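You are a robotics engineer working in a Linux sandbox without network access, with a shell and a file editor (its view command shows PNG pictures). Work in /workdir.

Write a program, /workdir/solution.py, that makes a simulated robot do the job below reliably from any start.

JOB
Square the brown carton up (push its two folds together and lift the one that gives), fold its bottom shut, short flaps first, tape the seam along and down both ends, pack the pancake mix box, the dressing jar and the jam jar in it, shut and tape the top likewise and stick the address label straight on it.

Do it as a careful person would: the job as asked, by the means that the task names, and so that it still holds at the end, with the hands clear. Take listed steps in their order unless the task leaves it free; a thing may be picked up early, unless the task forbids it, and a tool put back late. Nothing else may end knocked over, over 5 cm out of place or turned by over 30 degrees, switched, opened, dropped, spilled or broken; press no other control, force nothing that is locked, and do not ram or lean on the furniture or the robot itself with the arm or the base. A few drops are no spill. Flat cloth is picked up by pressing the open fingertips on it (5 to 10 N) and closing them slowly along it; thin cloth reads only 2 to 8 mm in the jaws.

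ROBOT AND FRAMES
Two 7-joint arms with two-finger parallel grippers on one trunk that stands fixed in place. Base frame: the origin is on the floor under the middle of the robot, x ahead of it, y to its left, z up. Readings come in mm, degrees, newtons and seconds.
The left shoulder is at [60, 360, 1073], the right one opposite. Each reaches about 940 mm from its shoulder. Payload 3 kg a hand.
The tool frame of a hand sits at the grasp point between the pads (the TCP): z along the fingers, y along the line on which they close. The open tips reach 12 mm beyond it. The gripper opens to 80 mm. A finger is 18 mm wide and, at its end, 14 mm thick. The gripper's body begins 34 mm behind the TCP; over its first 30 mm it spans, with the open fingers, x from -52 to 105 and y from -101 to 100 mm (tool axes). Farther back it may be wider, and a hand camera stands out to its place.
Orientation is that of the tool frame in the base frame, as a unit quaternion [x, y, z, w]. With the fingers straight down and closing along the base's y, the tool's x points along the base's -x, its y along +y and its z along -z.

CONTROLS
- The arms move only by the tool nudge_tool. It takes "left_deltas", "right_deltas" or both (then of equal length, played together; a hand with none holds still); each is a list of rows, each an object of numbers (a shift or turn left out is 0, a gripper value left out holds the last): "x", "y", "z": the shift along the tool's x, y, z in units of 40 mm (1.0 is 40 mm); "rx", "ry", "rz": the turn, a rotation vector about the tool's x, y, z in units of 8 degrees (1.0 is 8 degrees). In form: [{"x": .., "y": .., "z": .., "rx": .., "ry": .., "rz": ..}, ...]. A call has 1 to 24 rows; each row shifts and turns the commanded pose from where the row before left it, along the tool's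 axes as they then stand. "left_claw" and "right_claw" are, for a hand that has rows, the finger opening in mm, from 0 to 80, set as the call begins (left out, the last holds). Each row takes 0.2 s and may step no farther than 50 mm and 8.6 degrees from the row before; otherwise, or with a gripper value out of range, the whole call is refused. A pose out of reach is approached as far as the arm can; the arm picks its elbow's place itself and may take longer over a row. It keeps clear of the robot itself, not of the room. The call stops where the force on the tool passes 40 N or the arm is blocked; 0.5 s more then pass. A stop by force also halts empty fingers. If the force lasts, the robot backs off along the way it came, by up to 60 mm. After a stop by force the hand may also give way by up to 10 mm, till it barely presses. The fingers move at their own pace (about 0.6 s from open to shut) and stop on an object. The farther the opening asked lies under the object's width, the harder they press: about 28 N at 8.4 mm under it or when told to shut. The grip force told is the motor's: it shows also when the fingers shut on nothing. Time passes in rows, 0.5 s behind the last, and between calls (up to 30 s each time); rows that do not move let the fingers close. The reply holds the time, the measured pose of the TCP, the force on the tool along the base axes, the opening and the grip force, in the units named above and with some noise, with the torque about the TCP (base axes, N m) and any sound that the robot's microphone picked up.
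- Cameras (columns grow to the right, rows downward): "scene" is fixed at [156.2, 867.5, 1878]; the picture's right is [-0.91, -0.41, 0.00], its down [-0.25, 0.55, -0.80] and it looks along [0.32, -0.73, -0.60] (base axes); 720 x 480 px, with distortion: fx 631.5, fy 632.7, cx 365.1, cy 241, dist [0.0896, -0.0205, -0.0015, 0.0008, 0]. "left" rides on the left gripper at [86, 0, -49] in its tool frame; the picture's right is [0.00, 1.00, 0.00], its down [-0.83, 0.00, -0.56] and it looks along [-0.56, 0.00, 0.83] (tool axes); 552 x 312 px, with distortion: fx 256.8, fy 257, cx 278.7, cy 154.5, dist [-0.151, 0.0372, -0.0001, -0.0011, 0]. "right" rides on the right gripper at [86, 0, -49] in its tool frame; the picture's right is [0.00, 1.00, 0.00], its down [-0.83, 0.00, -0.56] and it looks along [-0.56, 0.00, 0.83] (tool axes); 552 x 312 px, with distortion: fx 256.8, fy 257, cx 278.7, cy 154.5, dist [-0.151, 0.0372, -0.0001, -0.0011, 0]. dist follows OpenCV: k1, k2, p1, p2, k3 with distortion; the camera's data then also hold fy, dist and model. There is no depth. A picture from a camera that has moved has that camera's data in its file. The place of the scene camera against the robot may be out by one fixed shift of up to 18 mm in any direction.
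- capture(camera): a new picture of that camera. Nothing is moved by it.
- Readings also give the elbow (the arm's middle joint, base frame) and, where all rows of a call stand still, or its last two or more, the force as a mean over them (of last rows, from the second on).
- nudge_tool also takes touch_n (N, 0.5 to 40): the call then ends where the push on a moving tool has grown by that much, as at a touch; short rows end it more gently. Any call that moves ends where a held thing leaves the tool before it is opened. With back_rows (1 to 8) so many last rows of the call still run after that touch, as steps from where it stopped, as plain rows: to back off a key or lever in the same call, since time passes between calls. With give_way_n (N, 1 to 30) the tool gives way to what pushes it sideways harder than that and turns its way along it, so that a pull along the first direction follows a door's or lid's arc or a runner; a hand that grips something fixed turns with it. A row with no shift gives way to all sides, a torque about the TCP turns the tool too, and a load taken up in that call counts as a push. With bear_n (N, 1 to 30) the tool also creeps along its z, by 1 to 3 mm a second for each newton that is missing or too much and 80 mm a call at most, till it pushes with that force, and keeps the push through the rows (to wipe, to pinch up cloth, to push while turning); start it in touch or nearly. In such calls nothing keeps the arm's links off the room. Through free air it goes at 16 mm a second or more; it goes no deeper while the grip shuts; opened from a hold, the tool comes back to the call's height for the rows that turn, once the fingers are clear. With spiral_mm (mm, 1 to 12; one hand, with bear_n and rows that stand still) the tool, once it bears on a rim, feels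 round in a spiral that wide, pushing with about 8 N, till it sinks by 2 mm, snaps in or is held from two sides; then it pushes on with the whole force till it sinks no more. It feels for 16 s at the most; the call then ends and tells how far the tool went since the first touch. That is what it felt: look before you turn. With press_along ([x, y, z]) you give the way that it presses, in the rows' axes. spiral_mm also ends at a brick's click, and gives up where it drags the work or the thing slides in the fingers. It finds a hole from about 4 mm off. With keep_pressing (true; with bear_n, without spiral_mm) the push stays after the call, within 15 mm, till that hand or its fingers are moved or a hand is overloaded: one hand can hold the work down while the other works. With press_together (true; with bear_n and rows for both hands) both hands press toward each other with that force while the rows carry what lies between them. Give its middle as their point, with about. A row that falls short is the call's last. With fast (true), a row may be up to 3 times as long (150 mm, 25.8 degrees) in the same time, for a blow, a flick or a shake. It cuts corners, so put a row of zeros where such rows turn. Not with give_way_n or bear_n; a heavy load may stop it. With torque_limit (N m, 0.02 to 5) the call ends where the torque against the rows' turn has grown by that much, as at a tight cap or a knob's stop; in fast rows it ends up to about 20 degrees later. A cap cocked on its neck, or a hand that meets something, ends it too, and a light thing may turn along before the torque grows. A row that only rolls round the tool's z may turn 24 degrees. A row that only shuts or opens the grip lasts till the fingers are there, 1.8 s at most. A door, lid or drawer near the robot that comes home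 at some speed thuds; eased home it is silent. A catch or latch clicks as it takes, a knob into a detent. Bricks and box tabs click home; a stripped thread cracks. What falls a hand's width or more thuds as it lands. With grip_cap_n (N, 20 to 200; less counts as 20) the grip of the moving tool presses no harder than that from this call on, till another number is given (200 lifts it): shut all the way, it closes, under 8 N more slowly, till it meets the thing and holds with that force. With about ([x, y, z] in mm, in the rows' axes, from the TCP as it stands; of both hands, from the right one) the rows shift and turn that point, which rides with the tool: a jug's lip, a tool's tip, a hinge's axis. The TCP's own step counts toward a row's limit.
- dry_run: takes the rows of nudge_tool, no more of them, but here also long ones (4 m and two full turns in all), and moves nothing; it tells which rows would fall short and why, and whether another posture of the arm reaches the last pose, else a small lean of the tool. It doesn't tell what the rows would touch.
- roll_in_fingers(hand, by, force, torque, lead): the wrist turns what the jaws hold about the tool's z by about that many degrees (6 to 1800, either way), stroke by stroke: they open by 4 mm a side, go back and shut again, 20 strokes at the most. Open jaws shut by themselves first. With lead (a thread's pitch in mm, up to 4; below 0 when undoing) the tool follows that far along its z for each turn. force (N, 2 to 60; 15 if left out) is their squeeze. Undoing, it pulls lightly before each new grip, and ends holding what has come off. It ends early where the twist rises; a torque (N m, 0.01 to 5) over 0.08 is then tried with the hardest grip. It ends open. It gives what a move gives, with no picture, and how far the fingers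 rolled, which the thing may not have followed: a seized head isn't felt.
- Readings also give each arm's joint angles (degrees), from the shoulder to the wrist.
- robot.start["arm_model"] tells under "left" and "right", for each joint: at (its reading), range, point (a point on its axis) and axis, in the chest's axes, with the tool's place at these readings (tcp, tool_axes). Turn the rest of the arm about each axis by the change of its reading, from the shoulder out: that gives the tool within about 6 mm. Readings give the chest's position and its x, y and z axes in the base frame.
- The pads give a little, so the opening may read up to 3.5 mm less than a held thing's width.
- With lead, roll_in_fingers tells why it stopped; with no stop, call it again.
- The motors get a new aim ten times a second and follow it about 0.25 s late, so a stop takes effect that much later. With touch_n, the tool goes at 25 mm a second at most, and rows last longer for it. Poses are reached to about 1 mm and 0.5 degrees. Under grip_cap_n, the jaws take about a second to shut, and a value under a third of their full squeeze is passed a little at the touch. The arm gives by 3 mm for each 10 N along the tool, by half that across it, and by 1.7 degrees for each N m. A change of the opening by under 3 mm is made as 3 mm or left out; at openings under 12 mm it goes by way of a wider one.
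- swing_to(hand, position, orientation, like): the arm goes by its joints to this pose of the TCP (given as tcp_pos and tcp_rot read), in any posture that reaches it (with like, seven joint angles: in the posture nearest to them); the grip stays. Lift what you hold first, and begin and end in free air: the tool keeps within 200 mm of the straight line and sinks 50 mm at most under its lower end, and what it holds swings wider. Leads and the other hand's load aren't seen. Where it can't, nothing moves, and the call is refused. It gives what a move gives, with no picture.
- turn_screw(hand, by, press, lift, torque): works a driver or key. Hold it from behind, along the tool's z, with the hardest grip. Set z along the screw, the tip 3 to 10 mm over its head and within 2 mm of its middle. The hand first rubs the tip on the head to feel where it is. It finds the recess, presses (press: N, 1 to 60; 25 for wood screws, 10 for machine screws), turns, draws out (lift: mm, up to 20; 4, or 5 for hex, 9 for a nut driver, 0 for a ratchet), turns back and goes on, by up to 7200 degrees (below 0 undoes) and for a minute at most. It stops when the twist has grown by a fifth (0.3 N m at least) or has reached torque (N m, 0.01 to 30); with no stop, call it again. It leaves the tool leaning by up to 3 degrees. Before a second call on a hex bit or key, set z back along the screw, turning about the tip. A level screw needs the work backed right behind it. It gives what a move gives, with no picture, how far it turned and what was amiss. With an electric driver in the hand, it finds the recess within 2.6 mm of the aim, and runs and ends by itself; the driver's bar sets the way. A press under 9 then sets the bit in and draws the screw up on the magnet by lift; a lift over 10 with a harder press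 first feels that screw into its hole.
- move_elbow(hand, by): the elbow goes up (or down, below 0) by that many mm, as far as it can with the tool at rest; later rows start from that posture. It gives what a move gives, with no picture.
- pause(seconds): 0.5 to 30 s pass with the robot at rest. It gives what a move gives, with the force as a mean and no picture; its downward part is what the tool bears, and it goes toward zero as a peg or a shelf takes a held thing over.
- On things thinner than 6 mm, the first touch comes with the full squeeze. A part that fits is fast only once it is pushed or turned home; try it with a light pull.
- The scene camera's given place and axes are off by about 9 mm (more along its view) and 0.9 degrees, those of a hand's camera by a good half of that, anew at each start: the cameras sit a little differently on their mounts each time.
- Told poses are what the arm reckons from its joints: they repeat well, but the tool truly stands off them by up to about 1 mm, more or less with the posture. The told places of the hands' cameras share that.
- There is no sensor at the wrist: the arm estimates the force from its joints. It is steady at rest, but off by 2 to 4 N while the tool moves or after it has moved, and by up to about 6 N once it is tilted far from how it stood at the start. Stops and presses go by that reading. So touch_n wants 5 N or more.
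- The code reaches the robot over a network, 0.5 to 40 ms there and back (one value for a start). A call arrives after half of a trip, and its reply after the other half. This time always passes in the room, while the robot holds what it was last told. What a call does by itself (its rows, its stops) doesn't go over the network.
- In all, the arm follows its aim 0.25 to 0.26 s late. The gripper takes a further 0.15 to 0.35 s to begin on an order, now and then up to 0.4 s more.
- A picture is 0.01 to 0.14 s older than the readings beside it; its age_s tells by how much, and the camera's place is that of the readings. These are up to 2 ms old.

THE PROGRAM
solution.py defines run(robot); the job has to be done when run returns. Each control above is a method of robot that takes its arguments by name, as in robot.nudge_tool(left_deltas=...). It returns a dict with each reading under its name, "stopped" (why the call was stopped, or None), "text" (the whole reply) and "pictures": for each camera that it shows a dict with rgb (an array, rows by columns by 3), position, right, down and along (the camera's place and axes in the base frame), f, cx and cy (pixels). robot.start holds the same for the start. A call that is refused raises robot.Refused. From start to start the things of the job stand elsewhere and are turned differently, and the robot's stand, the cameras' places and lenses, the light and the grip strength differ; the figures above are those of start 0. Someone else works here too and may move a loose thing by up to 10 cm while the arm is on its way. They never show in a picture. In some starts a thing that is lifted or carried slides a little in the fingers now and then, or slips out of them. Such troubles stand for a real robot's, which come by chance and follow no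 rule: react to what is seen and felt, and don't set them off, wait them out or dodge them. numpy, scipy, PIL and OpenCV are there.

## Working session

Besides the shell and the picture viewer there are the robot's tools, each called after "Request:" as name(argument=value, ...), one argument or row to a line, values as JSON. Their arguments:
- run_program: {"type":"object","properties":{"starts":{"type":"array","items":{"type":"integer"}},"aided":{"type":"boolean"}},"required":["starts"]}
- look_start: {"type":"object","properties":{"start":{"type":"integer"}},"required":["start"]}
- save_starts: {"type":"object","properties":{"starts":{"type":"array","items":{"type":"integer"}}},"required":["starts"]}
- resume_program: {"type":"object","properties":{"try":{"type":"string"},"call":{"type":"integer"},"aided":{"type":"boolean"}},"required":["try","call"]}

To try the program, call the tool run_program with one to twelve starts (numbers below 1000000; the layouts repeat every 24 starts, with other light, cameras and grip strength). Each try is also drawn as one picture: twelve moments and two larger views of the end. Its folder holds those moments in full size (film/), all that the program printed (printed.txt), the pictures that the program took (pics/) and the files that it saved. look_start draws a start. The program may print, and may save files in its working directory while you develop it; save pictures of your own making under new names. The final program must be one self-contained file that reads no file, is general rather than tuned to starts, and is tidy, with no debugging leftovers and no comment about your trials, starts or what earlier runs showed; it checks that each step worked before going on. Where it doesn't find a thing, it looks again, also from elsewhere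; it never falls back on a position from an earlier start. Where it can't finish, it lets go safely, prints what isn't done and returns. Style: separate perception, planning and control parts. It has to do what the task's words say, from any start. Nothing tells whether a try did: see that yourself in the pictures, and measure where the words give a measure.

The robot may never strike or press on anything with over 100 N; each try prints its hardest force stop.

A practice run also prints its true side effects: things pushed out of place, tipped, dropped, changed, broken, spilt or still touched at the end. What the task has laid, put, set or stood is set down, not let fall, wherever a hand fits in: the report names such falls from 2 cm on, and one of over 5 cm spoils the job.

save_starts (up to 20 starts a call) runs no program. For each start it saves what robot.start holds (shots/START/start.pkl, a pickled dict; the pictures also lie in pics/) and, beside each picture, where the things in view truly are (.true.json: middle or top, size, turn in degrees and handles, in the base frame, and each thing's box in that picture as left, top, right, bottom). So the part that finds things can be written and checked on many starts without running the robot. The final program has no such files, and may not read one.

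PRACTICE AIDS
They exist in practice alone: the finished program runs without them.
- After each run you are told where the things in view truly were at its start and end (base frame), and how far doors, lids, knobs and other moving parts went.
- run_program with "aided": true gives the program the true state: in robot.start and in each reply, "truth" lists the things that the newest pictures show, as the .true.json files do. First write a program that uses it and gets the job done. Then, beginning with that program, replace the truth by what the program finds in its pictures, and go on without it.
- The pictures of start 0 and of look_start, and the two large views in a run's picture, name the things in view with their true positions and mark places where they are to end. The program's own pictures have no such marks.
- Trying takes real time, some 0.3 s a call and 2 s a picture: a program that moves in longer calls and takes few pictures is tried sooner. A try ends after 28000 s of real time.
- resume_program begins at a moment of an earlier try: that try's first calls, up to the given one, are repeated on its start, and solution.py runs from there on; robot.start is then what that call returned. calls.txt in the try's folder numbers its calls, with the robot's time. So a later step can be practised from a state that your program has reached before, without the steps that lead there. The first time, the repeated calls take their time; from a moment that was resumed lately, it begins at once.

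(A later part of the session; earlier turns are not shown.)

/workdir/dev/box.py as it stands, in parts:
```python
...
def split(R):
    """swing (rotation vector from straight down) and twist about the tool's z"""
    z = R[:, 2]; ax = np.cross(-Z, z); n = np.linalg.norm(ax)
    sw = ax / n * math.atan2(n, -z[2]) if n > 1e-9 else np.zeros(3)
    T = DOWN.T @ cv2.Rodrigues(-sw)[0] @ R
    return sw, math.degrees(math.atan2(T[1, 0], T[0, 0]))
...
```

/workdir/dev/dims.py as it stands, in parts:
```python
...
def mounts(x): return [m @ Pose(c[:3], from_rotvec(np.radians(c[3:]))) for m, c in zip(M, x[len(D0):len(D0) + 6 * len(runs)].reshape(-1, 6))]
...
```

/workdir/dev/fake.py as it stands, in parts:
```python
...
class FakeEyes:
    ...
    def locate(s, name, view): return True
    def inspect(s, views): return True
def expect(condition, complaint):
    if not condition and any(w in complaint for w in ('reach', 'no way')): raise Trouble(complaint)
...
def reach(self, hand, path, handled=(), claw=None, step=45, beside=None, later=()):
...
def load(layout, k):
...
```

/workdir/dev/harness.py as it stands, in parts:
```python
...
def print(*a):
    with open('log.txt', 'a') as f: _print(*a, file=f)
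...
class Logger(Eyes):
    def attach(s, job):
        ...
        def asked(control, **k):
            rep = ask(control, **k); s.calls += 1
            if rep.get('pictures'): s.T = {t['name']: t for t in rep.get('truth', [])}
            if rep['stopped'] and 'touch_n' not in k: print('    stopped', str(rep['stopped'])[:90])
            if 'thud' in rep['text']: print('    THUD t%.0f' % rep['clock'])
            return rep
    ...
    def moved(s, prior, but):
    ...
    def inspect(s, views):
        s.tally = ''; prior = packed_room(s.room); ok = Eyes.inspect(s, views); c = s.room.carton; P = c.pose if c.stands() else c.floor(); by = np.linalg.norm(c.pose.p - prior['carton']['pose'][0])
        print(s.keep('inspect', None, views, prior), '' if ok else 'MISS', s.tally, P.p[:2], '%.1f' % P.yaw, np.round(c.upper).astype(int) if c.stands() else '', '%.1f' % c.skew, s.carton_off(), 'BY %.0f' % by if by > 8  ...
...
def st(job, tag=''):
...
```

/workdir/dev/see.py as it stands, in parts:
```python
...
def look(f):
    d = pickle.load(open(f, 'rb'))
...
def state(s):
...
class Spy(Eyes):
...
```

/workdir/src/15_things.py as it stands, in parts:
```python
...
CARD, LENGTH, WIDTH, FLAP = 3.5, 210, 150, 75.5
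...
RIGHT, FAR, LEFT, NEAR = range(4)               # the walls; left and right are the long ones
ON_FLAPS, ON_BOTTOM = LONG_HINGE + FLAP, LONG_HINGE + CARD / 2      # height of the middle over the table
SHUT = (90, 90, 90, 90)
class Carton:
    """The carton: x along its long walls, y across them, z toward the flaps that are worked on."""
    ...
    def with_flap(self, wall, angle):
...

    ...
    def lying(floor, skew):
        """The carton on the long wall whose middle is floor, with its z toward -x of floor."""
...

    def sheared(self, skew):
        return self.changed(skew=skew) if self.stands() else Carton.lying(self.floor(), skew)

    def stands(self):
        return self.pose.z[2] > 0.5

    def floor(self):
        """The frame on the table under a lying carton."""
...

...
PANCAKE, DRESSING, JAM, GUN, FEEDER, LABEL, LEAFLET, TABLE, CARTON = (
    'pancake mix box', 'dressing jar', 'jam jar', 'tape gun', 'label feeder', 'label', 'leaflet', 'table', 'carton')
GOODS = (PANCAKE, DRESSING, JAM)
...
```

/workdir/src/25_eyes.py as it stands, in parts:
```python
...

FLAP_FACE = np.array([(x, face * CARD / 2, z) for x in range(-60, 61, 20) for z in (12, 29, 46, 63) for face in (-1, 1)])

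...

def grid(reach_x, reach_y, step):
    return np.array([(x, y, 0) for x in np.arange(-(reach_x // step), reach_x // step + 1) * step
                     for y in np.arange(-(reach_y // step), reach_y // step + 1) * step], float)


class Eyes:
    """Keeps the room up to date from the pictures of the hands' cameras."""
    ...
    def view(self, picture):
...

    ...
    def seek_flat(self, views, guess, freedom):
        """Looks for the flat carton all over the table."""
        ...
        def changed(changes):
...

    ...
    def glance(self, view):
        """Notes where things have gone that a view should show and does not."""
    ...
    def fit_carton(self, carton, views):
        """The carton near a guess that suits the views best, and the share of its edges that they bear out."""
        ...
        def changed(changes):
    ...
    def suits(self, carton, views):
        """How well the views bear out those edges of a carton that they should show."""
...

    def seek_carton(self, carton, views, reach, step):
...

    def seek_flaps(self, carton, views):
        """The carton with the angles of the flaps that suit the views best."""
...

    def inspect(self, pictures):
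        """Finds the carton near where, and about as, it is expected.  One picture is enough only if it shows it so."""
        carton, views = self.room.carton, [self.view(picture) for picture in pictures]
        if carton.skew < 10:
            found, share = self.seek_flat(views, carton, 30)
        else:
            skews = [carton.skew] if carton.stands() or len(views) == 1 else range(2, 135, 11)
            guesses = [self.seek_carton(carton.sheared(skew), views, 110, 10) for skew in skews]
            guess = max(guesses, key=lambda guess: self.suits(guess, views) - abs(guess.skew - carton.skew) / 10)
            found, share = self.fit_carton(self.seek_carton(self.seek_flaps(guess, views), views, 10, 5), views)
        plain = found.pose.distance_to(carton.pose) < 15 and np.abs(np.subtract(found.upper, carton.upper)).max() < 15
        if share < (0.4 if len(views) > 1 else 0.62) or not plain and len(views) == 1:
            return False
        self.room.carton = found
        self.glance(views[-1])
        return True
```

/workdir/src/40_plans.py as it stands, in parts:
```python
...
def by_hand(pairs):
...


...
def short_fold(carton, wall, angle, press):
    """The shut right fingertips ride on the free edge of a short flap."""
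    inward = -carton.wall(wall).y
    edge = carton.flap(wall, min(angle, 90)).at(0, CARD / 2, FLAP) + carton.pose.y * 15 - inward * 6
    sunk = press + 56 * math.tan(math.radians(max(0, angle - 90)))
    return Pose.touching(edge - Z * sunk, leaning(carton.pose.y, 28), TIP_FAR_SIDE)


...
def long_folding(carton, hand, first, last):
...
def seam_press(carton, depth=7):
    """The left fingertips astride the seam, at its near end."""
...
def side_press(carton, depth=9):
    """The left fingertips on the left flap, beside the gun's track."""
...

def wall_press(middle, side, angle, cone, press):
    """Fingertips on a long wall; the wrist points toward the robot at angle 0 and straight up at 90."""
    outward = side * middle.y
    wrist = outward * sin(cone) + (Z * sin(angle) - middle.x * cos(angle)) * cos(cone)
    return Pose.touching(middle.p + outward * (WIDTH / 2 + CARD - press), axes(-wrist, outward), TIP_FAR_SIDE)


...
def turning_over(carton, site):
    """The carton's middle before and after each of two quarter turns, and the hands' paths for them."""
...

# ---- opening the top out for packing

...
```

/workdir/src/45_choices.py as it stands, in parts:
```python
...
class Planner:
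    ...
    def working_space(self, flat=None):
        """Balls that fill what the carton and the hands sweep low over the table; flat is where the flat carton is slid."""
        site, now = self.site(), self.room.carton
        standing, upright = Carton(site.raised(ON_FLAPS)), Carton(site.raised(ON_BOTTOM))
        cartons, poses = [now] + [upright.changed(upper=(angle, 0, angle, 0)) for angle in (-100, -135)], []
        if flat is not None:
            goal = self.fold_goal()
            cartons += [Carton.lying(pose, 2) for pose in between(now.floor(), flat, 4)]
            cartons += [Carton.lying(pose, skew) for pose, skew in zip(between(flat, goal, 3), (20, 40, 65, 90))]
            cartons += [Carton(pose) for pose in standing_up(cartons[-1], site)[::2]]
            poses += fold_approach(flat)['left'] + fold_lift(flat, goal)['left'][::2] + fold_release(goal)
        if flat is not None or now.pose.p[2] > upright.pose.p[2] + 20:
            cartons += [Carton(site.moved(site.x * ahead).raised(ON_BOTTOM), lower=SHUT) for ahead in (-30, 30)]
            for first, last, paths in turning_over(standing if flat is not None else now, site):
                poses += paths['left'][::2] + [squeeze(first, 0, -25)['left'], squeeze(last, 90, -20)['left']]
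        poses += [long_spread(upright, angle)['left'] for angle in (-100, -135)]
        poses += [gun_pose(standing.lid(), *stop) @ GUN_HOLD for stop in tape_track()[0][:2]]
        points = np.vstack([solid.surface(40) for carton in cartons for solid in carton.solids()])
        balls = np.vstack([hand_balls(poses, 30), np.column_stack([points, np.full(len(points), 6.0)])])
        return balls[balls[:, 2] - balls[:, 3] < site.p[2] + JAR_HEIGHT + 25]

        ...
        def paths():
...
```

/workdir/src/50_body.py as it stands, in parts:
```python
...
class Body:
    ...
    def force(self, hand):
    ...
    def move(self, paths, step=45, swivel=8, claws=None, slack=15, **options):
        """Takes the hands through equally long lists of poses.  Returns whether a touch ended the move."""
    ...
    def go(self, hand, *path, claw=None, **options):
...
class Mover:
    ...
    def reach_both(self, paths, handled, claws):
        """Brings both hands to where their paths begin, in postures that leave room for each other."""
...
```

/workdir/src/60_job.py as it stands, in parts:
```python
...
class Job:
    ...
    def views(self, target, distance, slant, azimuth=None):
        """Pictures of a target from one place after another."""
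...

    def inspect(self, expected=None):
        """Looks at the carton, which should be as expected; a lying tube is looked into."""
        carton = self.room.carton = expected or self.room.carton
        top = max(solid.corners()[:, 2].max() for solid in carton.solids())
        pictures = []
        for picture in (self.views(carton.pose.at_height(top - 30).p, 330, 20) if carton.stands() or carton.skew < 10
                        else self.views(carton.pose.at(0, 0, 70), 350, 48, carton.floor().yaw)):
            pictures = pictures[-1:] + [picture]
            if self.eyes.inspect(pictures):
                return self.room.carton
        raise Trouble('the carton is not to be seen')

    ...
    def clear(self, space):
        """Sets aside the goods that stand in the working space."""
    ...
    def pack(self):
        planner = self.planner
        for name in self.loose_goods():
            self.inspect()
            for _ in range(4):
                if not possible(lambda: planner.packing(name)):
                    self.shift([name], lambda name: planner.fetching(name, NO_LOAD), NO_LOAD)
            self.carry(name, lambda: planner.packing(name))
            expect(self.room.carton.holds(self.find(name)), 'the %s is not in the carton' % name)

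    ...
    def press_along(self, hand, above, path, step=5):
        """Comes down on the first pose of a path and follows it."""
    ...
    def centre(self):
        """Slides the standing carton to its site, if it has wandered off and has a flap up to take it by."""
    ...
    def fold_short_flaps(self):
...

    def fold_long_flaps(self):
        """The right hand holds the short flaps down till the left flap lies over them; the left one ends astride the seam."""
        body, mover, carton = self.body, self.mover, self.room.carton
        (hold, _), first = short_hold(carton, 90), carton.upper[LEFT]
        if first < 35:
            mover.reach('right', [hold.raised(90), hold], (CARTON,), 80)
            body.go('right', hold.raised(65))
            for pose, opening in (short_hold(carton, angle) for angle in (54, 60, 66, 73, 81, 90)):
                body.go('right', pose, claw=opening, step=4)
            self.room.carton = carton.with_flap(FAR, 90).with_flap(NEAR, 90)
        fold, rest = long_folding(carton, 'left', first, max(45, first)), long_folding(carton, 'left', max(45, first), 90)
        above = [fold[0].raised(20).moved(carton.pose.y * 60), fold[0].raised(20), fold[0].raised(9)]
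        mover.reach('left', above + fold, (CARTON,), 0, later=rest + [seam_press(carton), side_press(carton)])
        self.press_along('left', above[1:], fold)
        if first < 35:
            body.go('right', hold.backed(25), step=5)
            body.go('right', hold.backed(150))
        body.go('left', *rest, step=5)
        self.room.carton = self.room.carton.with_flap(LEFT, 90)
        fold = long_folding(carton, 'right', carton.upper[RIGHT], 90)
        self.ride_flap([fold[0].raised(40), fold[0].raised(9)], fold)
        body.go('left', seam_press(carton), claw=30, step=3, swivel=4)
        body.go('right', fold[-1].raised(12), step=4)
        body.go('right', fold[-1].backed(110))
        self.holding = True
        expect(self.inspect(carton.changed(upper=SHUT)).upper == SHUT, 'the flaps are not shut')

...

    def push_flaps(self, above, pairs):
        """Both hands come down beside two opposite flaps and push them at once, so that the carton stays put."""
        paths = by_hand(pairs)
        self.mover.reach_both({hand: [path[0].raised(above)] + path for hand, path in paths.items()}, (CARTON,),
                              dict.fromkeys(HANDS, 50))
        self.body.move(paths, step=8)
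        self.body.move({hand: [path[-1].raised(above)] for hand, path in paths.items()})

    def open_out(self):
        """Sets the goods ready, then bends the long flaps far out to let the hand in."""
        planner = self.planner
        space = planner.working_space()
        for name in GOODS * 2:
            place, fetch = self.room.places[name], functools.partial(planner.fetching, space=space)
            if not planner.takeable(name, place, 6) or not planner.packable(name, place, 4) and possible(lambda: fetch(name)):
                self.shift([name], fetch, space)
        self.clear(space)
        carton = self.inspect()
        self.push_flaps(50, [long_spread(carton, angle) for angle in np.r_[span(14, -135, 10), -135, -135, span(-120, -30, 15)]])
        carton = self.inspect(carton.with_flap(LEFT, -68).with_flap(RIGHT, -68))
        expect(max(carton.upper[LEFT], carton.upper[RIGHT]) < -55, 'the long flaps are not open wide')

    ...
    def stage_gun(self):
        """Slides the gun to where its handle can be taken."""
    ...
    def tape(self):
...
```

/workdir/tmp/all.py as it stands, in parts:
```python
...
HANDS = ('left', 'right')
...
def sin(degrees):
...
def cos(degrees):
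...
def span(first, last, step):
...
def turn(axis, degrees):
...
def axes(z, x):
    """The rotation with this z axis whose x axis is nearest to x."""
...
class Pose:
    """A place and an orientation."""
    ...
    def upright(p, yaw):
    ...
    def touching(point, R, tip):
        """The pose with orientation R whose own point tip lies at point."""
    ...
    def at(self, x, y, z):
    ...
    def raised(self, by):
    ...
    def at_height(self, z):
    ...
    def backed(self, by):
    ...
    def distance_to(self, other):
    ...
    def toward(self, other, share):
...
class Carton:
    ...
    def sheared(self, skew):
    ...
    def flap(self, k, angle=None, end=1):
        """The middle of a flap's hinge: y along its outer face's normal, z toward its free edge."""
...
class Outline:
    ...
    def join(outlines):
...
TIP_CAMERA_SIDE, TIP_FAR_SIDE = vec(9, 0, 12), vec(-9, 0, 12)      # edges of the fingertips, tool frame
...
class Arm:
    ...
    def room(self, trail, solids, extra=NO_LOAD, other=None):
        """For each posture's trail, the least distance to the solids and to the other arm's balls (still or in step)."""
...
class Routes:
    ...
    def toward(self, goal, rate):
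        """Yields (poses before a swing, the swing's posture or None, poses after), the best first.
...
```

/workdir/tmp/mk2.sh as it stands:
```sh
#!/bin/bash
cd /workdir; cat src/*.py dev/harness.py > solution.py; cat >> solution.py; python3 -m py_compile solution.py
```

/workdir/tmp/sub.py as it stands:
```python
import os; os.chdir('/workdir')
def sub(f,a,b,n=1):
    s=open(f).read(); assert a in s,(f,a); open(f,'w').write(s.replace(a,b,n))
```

View /workdir/tmp/m.png

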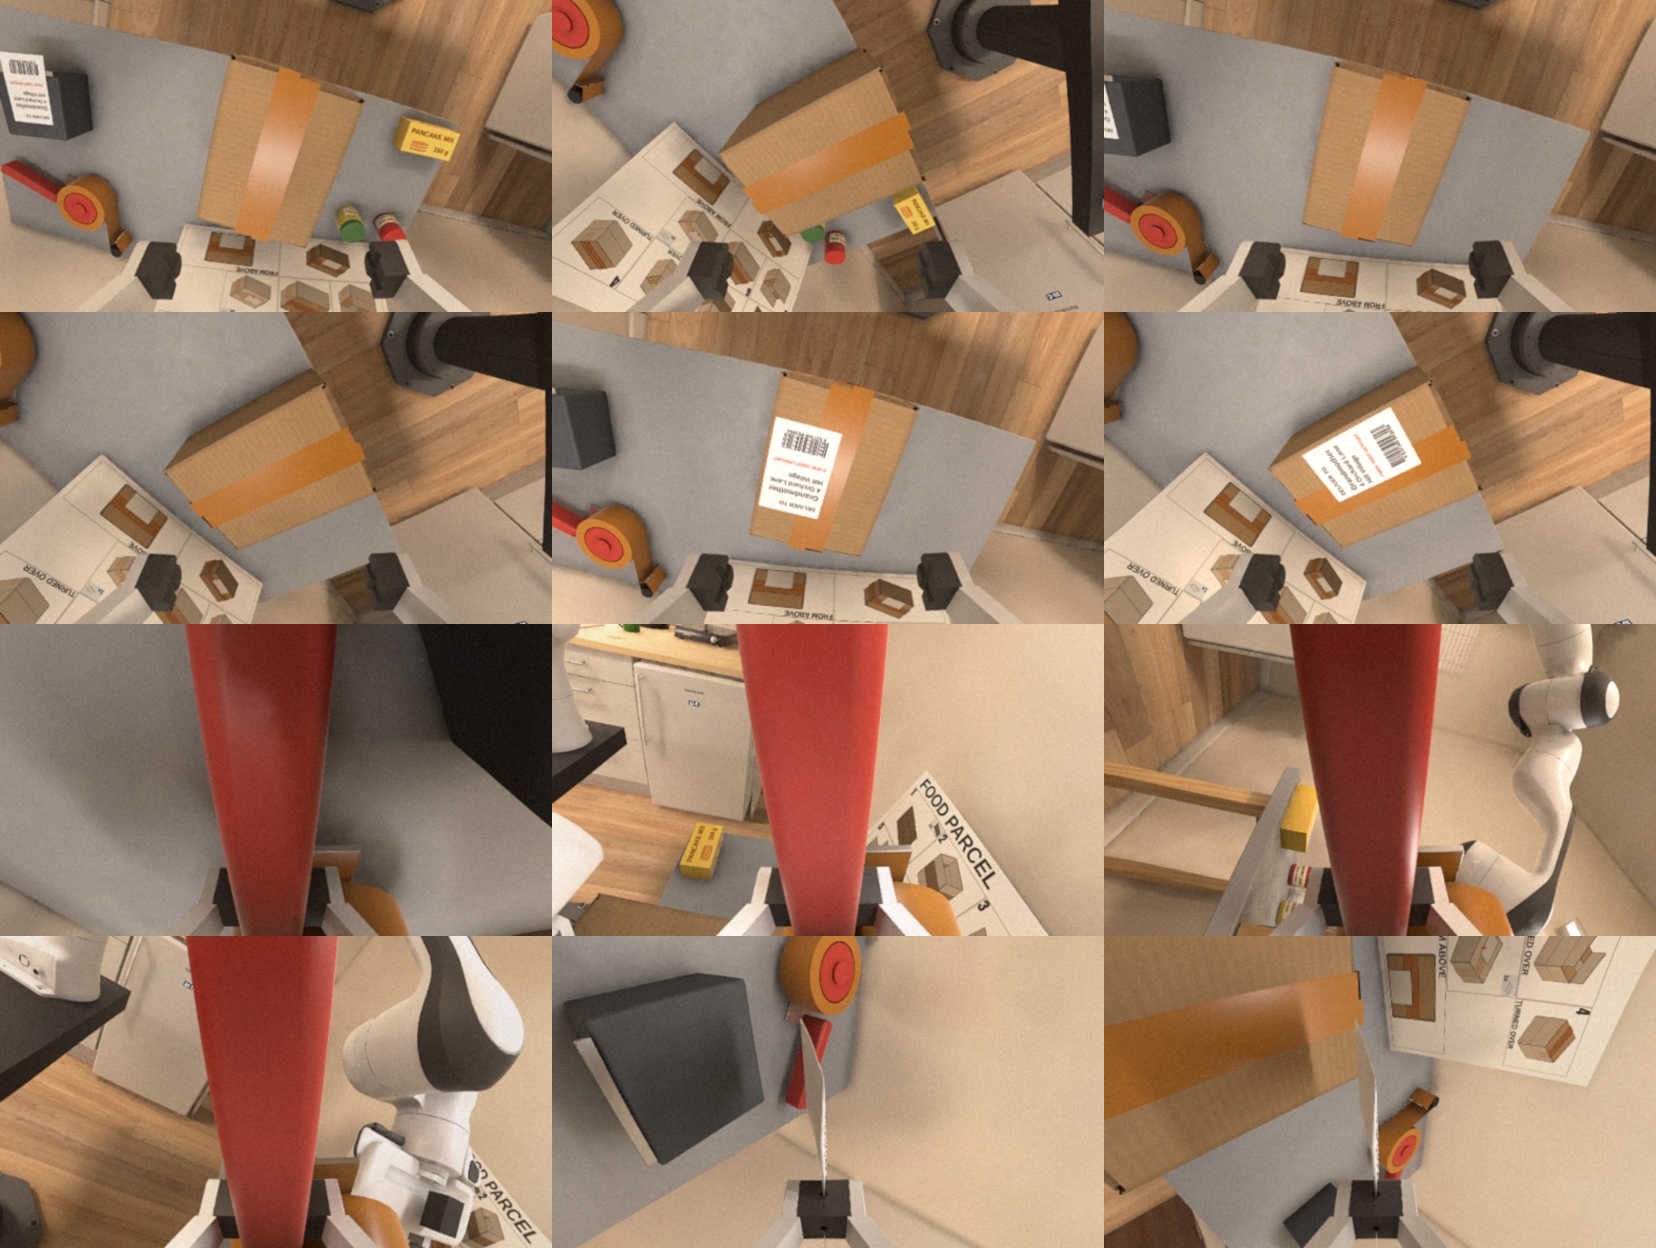

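```bash
cd /workdir; cat > tmp/e1.py <<'E'
exec(open('/workdir/tmp/sub.py').read())
T,P,C,J,Y_='src/15_things.py','src/40_plans.py','src/45_choices.py','src/60_job.py','src/25_eyes.py'
sub(T,'''        return self.changed(skew=skew) if self.stands() else Carton.lying(self.floor(), skew)

    def stands(self):
        return self.pose.z[2] > 0.5
''','''        return Carton.lying(self.floor(), skew) if self.lies() else self.changed(skew=skew)

    def stands(self):
        return self.pose.z[2] > 0.5

    def lies(self):
        return self.pose.y[2] > 0.5
''')
sub(P,"carton.pose.y * 15 - inward * 6","carton.pose.y * 15 - inward * 2")
sub(P,"sunk = press + 56 *","sunk = press + 59 *")
s=open(P).read(); a=s.index('def wall_press'); b=s.index('# ---- opening the top out')
s=s[:a]+'''SQUEEZE = 9              # mm by which each hand is sent into its wall


def tipped(carton, site):
    """The carton after a quarter turn: from bottom up on to its far end, and from there upright."""
    if carton.stands():
        return carton.changed(pose=site @ Pose((15, 0, LENGTH / 2 + CARD), turn(Y, 90) @ turn(Z, 90 - carton.skew)))
    return Carton(site.raised(ON_BOTTOM), lower=SHUT, skew=180 - carton.skew)


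def pivot(carton, aside):
    """An upright frame between the long walls, aside from their middle along the tube."""
    return Pose(carton.pose.at(0, 0, aside), axes(carton.pose.y, np.cross(carton.pose.y, Z)) @ turn(X, 90))


def wall_press(middle, side, angle, cone, press):
    """Fingertips on a long wall; the wrist points toward the robot at angle 0 and straight up at 90."""
    outward = side * middle.y
    wrist = outward * sin(cone) + (middle.z * sin(angle) - middle.x * cos(angle)) * cos(cone)
    return Pose.touching(middle.p + outward * (WIDTH / 2 + CARD - press), axes(-wrist, outward), TIP_FAR_SIDE)


def squeeze(middle, turned, press):
    """The left fingertips are a pivot; the open right ones turn the carton about it."""
    return {'left': wall_press(middle, 1, 75, 50, press), 'right': wall_press(middle, -1, 35 + turned, 45, press)}


def quarter_turn(carton, site):
    """Both hands' paths: down beside the carton, on to its walls, round with it, off the walls, and up."""
    aside = 0 if carton.stands() else 10
    start, goal = pivot(carton, -aside), pivot(tipped(carton, site), aside)
    below, beside = start.p[2] - site.p[2], goal.p[2] - site.p[2]
    turning = [squeeze(start.raised(12), 0, SQUEEZE)]
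    for turned in span(0, 90, 7.5):
        height = site.p[2] + below * cos(turned) + beside * sin(turned) + 14
        turning.append(squeeze(start.toward(goal, turned / 90).at_height(height), turned, SQUEEZE))
    return [by_hand(pairs) for pairs in (
        [squeeze(start.raised(130), 0, -25), squeeze(start, 0, -25), squeeze(start, 0, -6)],
        [squeeze(start, 0, SQUEEZE)],
        turning + [squeeze(goal.raised(5), 90, SQUEEZE), squeeze(goal.raised(-0.5), 90, SQUEEZE)],
        [squeeze(goal, 90, -15)],
        [squeeze(goal.raised(25), 90, -25), squeeze(goal.raised(190), 90, -60)])]


'''+s[b:]
open(P,'w').write(s)
sub(C,'''            for first, last, paths in turning_over(standing if flat is not None else now, site):
                poses += paths['left'][::2] + [squeeze(first, 0, -25)['left'], squeeze(last, 90, -20)['left']]
''','''            for stage in (standing if flat is not None else now, tipped(standing, site)):
                poses += [pose for paths in quarter_turn(stage, site) for pose in paths['left']]
''')
s=open(J).read(); a=s.index('    def fold_long_flaps'); b=s.index('    def push_flaps')
s=s[:a]+'''    def fold_left_flap(self):
        """The right hand holds the short flaps down till the left flap lies over them."""
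        body, mover, carton = self.body, self.mover, self.room.carton
        (hold, _), first = short_hold(carton, 90), carton.upper[LEFT]
        if first < 35:
            mover.reach('right', [hold.raised(90), hold], (CARTON,), 80)
            body.go('right', hold.raised(65))
            for pose, opening in (short_hold(carton, angle) for angle in (54, 60, 66, 73, 81, 90)):
                body.go('right', pose, claw=opening, step=4)
            self.room.carton = carton.with_flap(FAR, 90).with_flap(NEAR, 90)
        fold, rest = long_folding(carton, 'left', first, max(45, first)), long_folding(carton, 'left', max(45, first), 85)
        above = [fold[0].raised(20).moved(carton.pose.y * 60), fold[0].raised(20), fold[0].raised(9)]
        mover.reach('left', above + fold, (CARTON,), 0, later=rest + [seam_press(carton), side_press(carton)])
        self.press_along('left', above[1:], fold)
        if first < 35:
            body.go('right', hold.backed(25), step=5)
            body.go('right', hold.backed(150))
        body.go('left', *rest, step=5)
        self.room.carton = self.room.carton.with_flap(LEFT, 85)

    def fold_long_flaps(self):
        """The flaps shut together, so that neither comes down on the other's fingertips.  The left hand ends astride the seam."""
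        self.fold_left_flap()
        body, carton = self.body, self.room.carton
        fold, together = long_folding(carton, 'right', carton.upper[RIGHT], 55), {hand: long_folding(carton, hand, 55, 90) for hand in HANDS}
        above = [fold[0].raised(40), fold[0].raised(9)]
        self.mover.reach('right', above + fold + together['right'], (CARTON,), 0)
        self.press_along('right', above, fold)
        body.go('left', *long_folding(carton, 'left', 85, 55), step=5)
        body.move(together, step=5)
        body.go('left', seam_press(carton), claw=30, step=3, swivel=4)
        body.go('right', together['right'][-1].raised(12), step=4)
        body.go('right', together['right'][-1].backed(110))
        self.holding = True
        expect(self.inspect(carton.changed(upper=SHUT)).upper == SHUT, 'the flaps are not shut')

    def close(self):
        self.stage_gun()
        self.inspect()
        self.centre()
        self.fold_short_flaps()
        self.centre()
        self.fold_long_flaps()
        self.tape()

    def tip(self):
        """Both hands squeeze the carton between its long walls and give it a quarter turn."""
        body, carton, site = self.body, self.room.carton, self.planner.site()
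        down, inward, turning, outward, up = parts = quarter_turn(carton, site)
        self.mover.reach_both({hand: [pose for paths in parts for pose in paths[hand]] for hand in HANDS}, (CARTON,), {'left': 0, 'right': 80})
        body.move(down, step=20)
        body.move(inward, step=2)
        st(self, 'squeezed')
        expect((body.force('left') - body.force('right')) @ carton.pose.y > 14, 'the fingers have missed the walls')
        body.move(turning, step=7, swivel=3)
        st(self, 'turned')
        body.move(outward, step=3)
        body.move(up)
        self.inspect(tipped(carton, site), carton)

    def turn_over(self):
        carton = self.room.carton
        self.inspect(carton, *([] if carton.lower == SHUT else [tipped(carton, self.planner.site())]))
        for _ in range(4):
            if self.room.carton.lower != SHUT:
                self.clear(self.planner.working_space())
                self.tip()
        expect(self.room.carton.lower == SHUT, 'the carton does not turn over')

'''+s[b:]
open(J,'w').write(s)
sub(J,'''    def inspect(self, expected=None):
        """Looks at the carton, which should be as expected; a lying tube is looked into."""''','''    def inspect(self, expected=None, *others):
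        """Looks at the carton, which should be as expected, or else like one of the others.  A lying tube is looked into."""''')
sub(J,'''(self.views(carton.pose.at_height(top - 30).p, 330, 20) if carton.stands() or carton.skew < 10
                        else self.views(carton.pose.at(0, 0, 70), 350, 48, carton.floor().yaw)):''','''(self.views(carton.pose.at(0, 0, 70), 350, 48, carton.floor().yaw) if carton.lies() and carton.skew > 10
                        else self.views(carton.pose.at_height(top - 30).p, 330, 20)):''')
sub(J,"self.eyes.inspect(pictures):","self.eyes.inspect(pictures, others):")
sub(J,'''        self.clear(space)
        carton = self.inspect()
        self.push_flaps(50''','''        self.clear(space)
        carton = self.inspect()
        self.push_flaps(50''')
sub(J,'''        planner = self.planner
        space = planner.working_space()
        for name in GOODS * 2:''','''        planner = self.planner
        self.centre()
        space = planner.working_space()
        for name in GOODS * 2:''')
sub('dev/harness.py',"def inspect(s, views):","def inspect(s, views, *a):")
sub('dev/harness.py',"ok = Eyes.inspect(s, views); c = s.room.carton; P = c.pose if c.stands() else c.floor();","ok = Eyes.inspect(s, views, *a); c = s.room.carton; P = c.floor() if c.lies() else c.pose if c.stands() else pivot(c, 0);")
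sub('dev/harness.py',"""            if 'thud' in rep['text']""","""            if 'short' in rep['text']: print('    SHORT', [l[:200] for l in rep['text'].split('\\n') if 'short' in l], rep.get('left_joint angles'), rep.get('right_joint angles'))
            if 'thud' in rep['text']""")
E
python3 tmp/e1.py; grep -n "inspect" dev/fake.py dev/see.py; cat dev/see.py
```

```text
dev/fake.py:67:    def inspect(s, views): return True
dev/see.py:52:def replay(e,files,ims=None,kinds=('locate','inspect')):
dev/see.py:60:        else: ok=e.inspect(d['views']); out=err(e.room.carton,tr.carton)
dev/see.py:62:        if ims is not None and d['kind']=='inspect': ims+=e.draw(1.5)
"""offline perception tests on saved looks"""
import sys, glob, pickle, time
exec(compile(''.join(open(f).read() for f in sorted(glob.glob('/workdir/src/*.py'))), '/workdir/tmp/all.py', 'exec'))
open('/workdir/tmp/all.py', 'w').write(''.join(open(f).read() for f in sorted(glob.glob('/workdir/src/*.py'))))
np.set_printoptions(precision=1, suppress=True, linewidth=200)
def look(f):
    d = pickle.load(open(f, 'rb'))
    for v in d['views']:
        v['rgb'] = cv2.imdecode(v['png'], 1); v.setdefault('hand', 'right')
        if 'hiding' not in v:
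            T = Pose(*d['tool']); b = finger_balls(d['opening']); v['hiding'] = np.column_stack([T.outer(b[:, :3]), b[:, 3]])
    return d
def state(s):
    r = Room(); r.places.update({n: Pose(*P) for n, P in s['places'].items()}); c = s['carton']
    r.carton = c and Carton(Pose(*c['pose']), c['upper'], c['lower'], c['skew'])
    if c and not s.get('centred') and not r.carton.stands(): r.carton = Carton.lying(r.carton.changed(skew=90).floor(), c['skew'])
    return r
class Spy(Eyes):
    log = []; ims = []
    def report(s, name, thing, views, shown, agreeing):
        s.log.append('%s %d/%d' % (name[:4], agreeing.sum(), np.sum(shown))); s.last = name, thing, views, shown, agreeing
    def draw(s, Z=2, only=None):
        name, thing, views, shown, agreeing = s.last; out = []
        o = thing if isinstance(thing, Outline) else s.outline(name, thing)
        for k, v in enumerate(views):
            im = cv2.resize(np.clip(v.rgb * 135 * (0.6 + 0.4 * v.clear[..., None]), 0, 255).astype(np.uint8)[:, :, ::-1], None, fx=Z, fy=Z, interpolation=cv2.INTER_CUBIC)
            for p, a in zip(v.project(o.points[shown[k]]), agreeing[k][shown[k]]):
                cv2.circle(im, tuple(np.round(((p + .5) * Z - .5) * 16).astype(int)), 16, (0, 255, 0) if a else (255, 0, 0), -1, cv2.LINE_AA, 4)
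            out.append(im)
        return out
def mont(ims, cols, f='/workdir/tmp/m.png'):
    ims = ims + [ims[0] * 0] * (-len(ims) % cols); cv2.imwrite(f, np.vstack([np.hstack(ims[i:i + cols]) for i in range(0, len(ims), cols)]))
def err(a, b, name=''):
    if isinstance(a, Carton):
        e = a.pose.p[:2] - b.pose.p[:2]; y = math.degrees(to_rotvec(a.pose.R @ b.pose.R.T)[2])
        return '(%.1f %.1f %.1f)' % (*e, y) + (' flaps %s skew %.1f' % (np.array(a.upper) - b.upper, a.skew) if a.skew > 10 else '')
    return '(%.1f %.1f %.1f)' % (*(a.p - b.p)[:2], 0 if 'jar' in name else wrap(a.yaw - b.yaw, 180 if name == PANCAKE else 360))
def true_state(d):
    r = state(d['after']); T = d['truth']
    for n in (*GOODS, GUN, FEEDER, LEAFLET):
        t = T.get({GUN: 'red tape gun'}.get(n, n))
        if t: r.places[n] = Pose.upright((*t['centre'][:2], 740), t['yaw'] + 90 * (n in (FEEDER, LEAFLET)))
    r.places[TABLE] = Pose((792, -331, 740)); return r
def calibrated(run, verbose=True):
    d = next(d for d in map(look, sorted(glob.glob(run + '/look*.pkl'))[:3]) if d['kind'] == 'calibrate'); true = true_state(d); e = Spy(Room()); e.log = []
    t = time.time(); ok = e.survey(d['views'][:3]); t1 = time.time()
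    show = lambda: print('  ', *['%s%s' % (n[:4], err(P, true.places[n], n)) for n, P in e.room.places.items()], e.room.carton and err(e.room.carton, true.carton))
    if verbose: print(run[-11:], ok, *e.log); show()
    if ok: e.calibrate(d['views'])
    if verbose: show(); m = e.mounts['right']; print('   mount', m.p, np.round(np.degrees(to_rotvec(m.R)), 2).tolist(), e.log[-1], 'cpu %.1f %.1f' % (t1 - t, time.time() - t1))
    return e
def replay(e,files,ims=None,kinds=('locate','inspect')):
    for f in files:
        d=look(f)
        if d['kind'] not in kinds: continue
        e.room=state(d['prior']); tr=state(d['after']); t=time.time(); e.log=[]
        for r in (e.room,tr): r.places[TABLE]=Pose((792,-331,740))
        if d['kind']=='locate':
            ok=e.locate(d['name'],d['views'][0]); out=err(e.room.places[d['name']],tr.places[d['name']],d['name'])
        else: ok=e.inspect(d['views']); out=err(e.room.carton,tr.carton)
        print(f[14:17],f[-7:-4],d['views'][0]['hand'][0],'' if ok else 'MISS',*e.log,out,'%.1fs'%(time.time()-t))
        if ims is not None and d['kind']=='inspect': ims+=e.draw(1.5)
```

```bash
cd /workdir; cat > tmp/e2.py <<'E'
exec(open('/workdir/tmp/sub.py').read())
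Y_='src/25_eyes.py'
s=open(Y_).read(); a=s.index('    def inspect(self, pictures):')
s=s[:a]+'''    def inspect(self, pictures, others=()):
        """Finds the carton near where it is expected.  One picture is enough only if it shows it just as expected."""
        carton, views = self.room.carton, [self.view(picture) for picture in pictures]
        if carton.skew < 10:
            found, share = self.seek_flat(views, carton, 30)
        else:
            guesses = [carton] + ([*others, *variants(carton)] if len(views) > 1 else [])
            guesses = [self.seek_carton(guess, views, 110, 10) for guess in guesses]
            guesses = guesses[:1] + sorted(guesses[1:], key=lambda guess: -self.suits(guess, views))[:2]
            fits = [self.fit_carton(self.seek_carton(self.seek_flaps(guess, views), views, 10, 5), views) for guess in guesses]
            found, share = max(fits, key=lambda fit: self.suits(fit[0], views) + 2 * (fit is fits[0]))
        plain = found.pose.distance_to(carton.pose) < 15 and np.abs(np.subtract(found.upper, carton.upper)).max() < 15
        if share < (0.45 if len(views) > 1 else 0.62) or not plain and len(views) == 1:
            return False
        self.room.carton = found
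        self.glance(views[-1])
        return True

'''
s=s.replace('''def grid(reach_x''','''def variants(carton):
    """Other ways in which the carton's creases may have come to rest."""
    if carton.lies():
        return [carton.sheared(skew) for skew in range(2, 135, 11)]
    return [carton.changed(upper=upper) for upper in RESTING_FLAPS if carton.stands()]


def grid(reach_x''')
s=s.replace('''FLAP_FACE =''','''RESTING_FLAPS = ((0, 0, 0, 0), (0, 55, 0, 55), (0, 88, 52, 88), (45, 88, 52, 88), (-68, 0, -68, 0))
FLAP_FACE =''')
open(Y_,'w').write(s)
E
python3 tmp/e2.py; cat > tmp/rp.py <<'E'
import sys; exec(open('/workdir/dev/see.py').read())
def off(c,T):
    F = [t for n, t in T.items() if n.endswith('flap') and 'pivot' in t]
    if not F: return ''
    keys = [(k, e) for k in range(4) for e in (1, -1)]; H = np.array([c.flap(k, end=e).p for k, e in keys]); idx = [np.linalg.norm(H - t['pivot'], axis=1).argmin() for t in F]
    d = np.mean([H[i] - t['pivot'] for t, i in zip(F, idx)], axis=0); up = {keys[i][0]: t['now'] for t, i in zip(F, idx) if keys[i][1] > 0}
    return 'err%s true %s' % (d, ' '.join('%.0f' % up[k] if k in up else '-' for k in range(4)))
def one(f, others=lambda c:()):
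    d=look(f); e=Spy(state(d['prior'])); e.mounts['right']=Pose(*d['mount']); e.log=[]; t=time.time(); c0=e.room.carton
    ok=e.inspect(d['views'],others(c0)); c=e.room.carton
    print(f[9:17],f[-7:-4],'' if ok else 'MISS',*[l[5:] for l in e.log if l[:4]=='cart'],np.round(c0.upper).astype(int),'->',np.round(c.upper).astype(int),'z%.0f'%c.pose.p[2],off(c,d['truth']),'%.1fs'%(time.time()-t),flush=True); return e
if __name__=='__main__':
    for r in sys.argv[1:]:
        for f in sorted(glob.glob(r+'/look*.pkl')):
            d=pickle.load(open(f,'rb'))
            if d['kind']=='inspect' and len(d['views'])>1 and not (r.endswith('t7') and f[-7:-4]>'042'): one(f)
E
(OMP_NUM_THREADS=1 python3 tmp/rp.py runs/074_start{0,3,7,11} > tmp/a.txt &  OMP_NUM_THREADS=1 python3 tmp/rp.py runs/074_start{15,18,20,22} > tmp/b.txt; wait); cat tmp/a.txt tmp/b.txt
```

```text
Still running in the background as job /tmp/bash_jobs.1000/6dcfeac7bd6e (pid 10180).
```

```bash
cd /workdir; cat tmp/a.txt tmp/b.txt
```

```text
start0/l 019  179/438 341/401 342/402 [-1 90 90 90] -> [38 91 53 86] z866 err[ 0.4  0.7 -0.4] true 38 89 53 88 34.7s
start0/l 021  204/231 203/231 182/256 [90 90 90 90] -> [59 90 89 90] z866 err[-1.4  0.9  0.3] true 57 90 90 90 23.2s
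start0/l 024  342/392 342/392 340/388 [59 90 89 90] -> [43 89 51 84] z866 err[ 0.2  0.5 -0.4] true 43 87 50 87 39.1s
start3/l 009  101/669 572/658 339/688 [0 0 0 0] -> [0 0 0 0] z746 err[-1.2 -0.6 -0.9] true 0 -0 0 0 74.3s
start3/l 014  389/699 389/699 389/699 [0 0 0 0] -> [-1  1 -1 -1] z866 err[ 1.2  1.  -0.5] true 0 -0 -0 0 46.1s
start3/l 020  444/706 453/740 453/740 [-1  1 -1 -1] -> [ 1  0 -1 -1] z866 err[-1.  -1.2 -0.5] true 0 -0 -0 0 53.9s
start3/l 025  211/456 341/405 341/405 [ 0 90 90 90] -> [37 90 53 84] z866 err[-1.  -0.5 -0.5] true 37 88 53 88 51.7s
start3/l 027  187/242 214/254 215/254 [90 90 90 90] -> [56 90 89 90] z866 err[-4.  -0.   0.6] true 56 90 90 90 25.7s
start3/l 030  343/400 345/400 345/400 [56 90 89 90] -> [41 90 51 86] z866 err[-0.9 -0.6 -0.5] true 41 87 50 87 35.5s
start7/l 019  173/437 337/402 337/402 [-2 90 90 90] -> [38 91 53 87] z866 err[ 2.3  0.6 -0.4] true 38 88 52 87 44.9s
start7/l 020  352/435 351/434 349/432 [-2 90 90 90] -> [38 91 53 88] z866 err[ 2.5  1.  -0.5] true 38 88 52 87 47.3s
start7/l 023  335/392 335/392 335/392 [38 91 90 88] -> [43 91 53 88] z866 err[ 1.9  0.6 -0.4] true 43 88 52 87 48.1s
start7/l 039  197/370 199/353 199/353 [90 90 90 90] -> [87 90 91 90] z866 err[ 2.5  0.8 -0.4] true 90 90 90 90 31.1s
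start15/ 020  204/450 356/403 356/403 [ 0 90 90 90] -> [37 91 53 89] z866 err[ 1.8 -2.  -0.4] true 36 89 53 88 32.6s
start18/ 027  359/410 358/408 361/403 [-2 90 90 90] -> [45 89 53 89] z866 err[-1.1  0.7 -0.5] true 45 89 53 88 34.1s
start18/ 043  203/391 224/415 224/415 [90 90 90 90] -> [90 90 90 90] z866 err[-1.  -0.  -0.5] true 90 90 90 90 34.7s
start18/ 045  485/636 485/636 485/636 [0 0 0 0] -> [ 1 -2 -2  1] z792 err[-2.9  0.5 -0.2] true 1 -0 1 1 47.5s
start20/ 016  477/652 465/630 465/630 [-2 56  1 -4] -> [-1 56  0 68] z866 err[-0.5  1.  -0.4] true -1 55 -0 63 47.4s
start20/ 020  192/442 345/407 344/412 [-1 90 90 90] -> [34 91 53 89] z866 err[ 0.1  1.  -0.4] true 34 88 53 88 35.1s
start20/ 022  203/234 203/234 199/229 [90 90 90 90] -> [58 90 90 90] z866 err[-1.3  2.1  0. ] true 57 90 90 90 34.0s
start22/ 030  199/388 207/405 207/405 [90 90 90 90] -> [90 90 90 90] z866 err[-0.8  2.4 -0.4] true 90 90 90 90 44.3s
start22/ 032  446/638 446/638 420/627 [0 0 0 0] -> [ 2 -1 -1  1] z792 err[-0.4  1.6 -0.3] true 1 0 1 1 45.2s
start22/ 077  196/393 205/383 209/388 [90 90 90 90] -> [90 90 90 90] z792 err[-1.2  1.9 -0.2] true 90 90 90 90 28.5s
start22/ 083  190/393 217/377 218/384 [90 90 90 90] -> [80 88 82 90] z792 err[-2.3  2.4 -0.2] true 90 90 90 90 37.0s
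```

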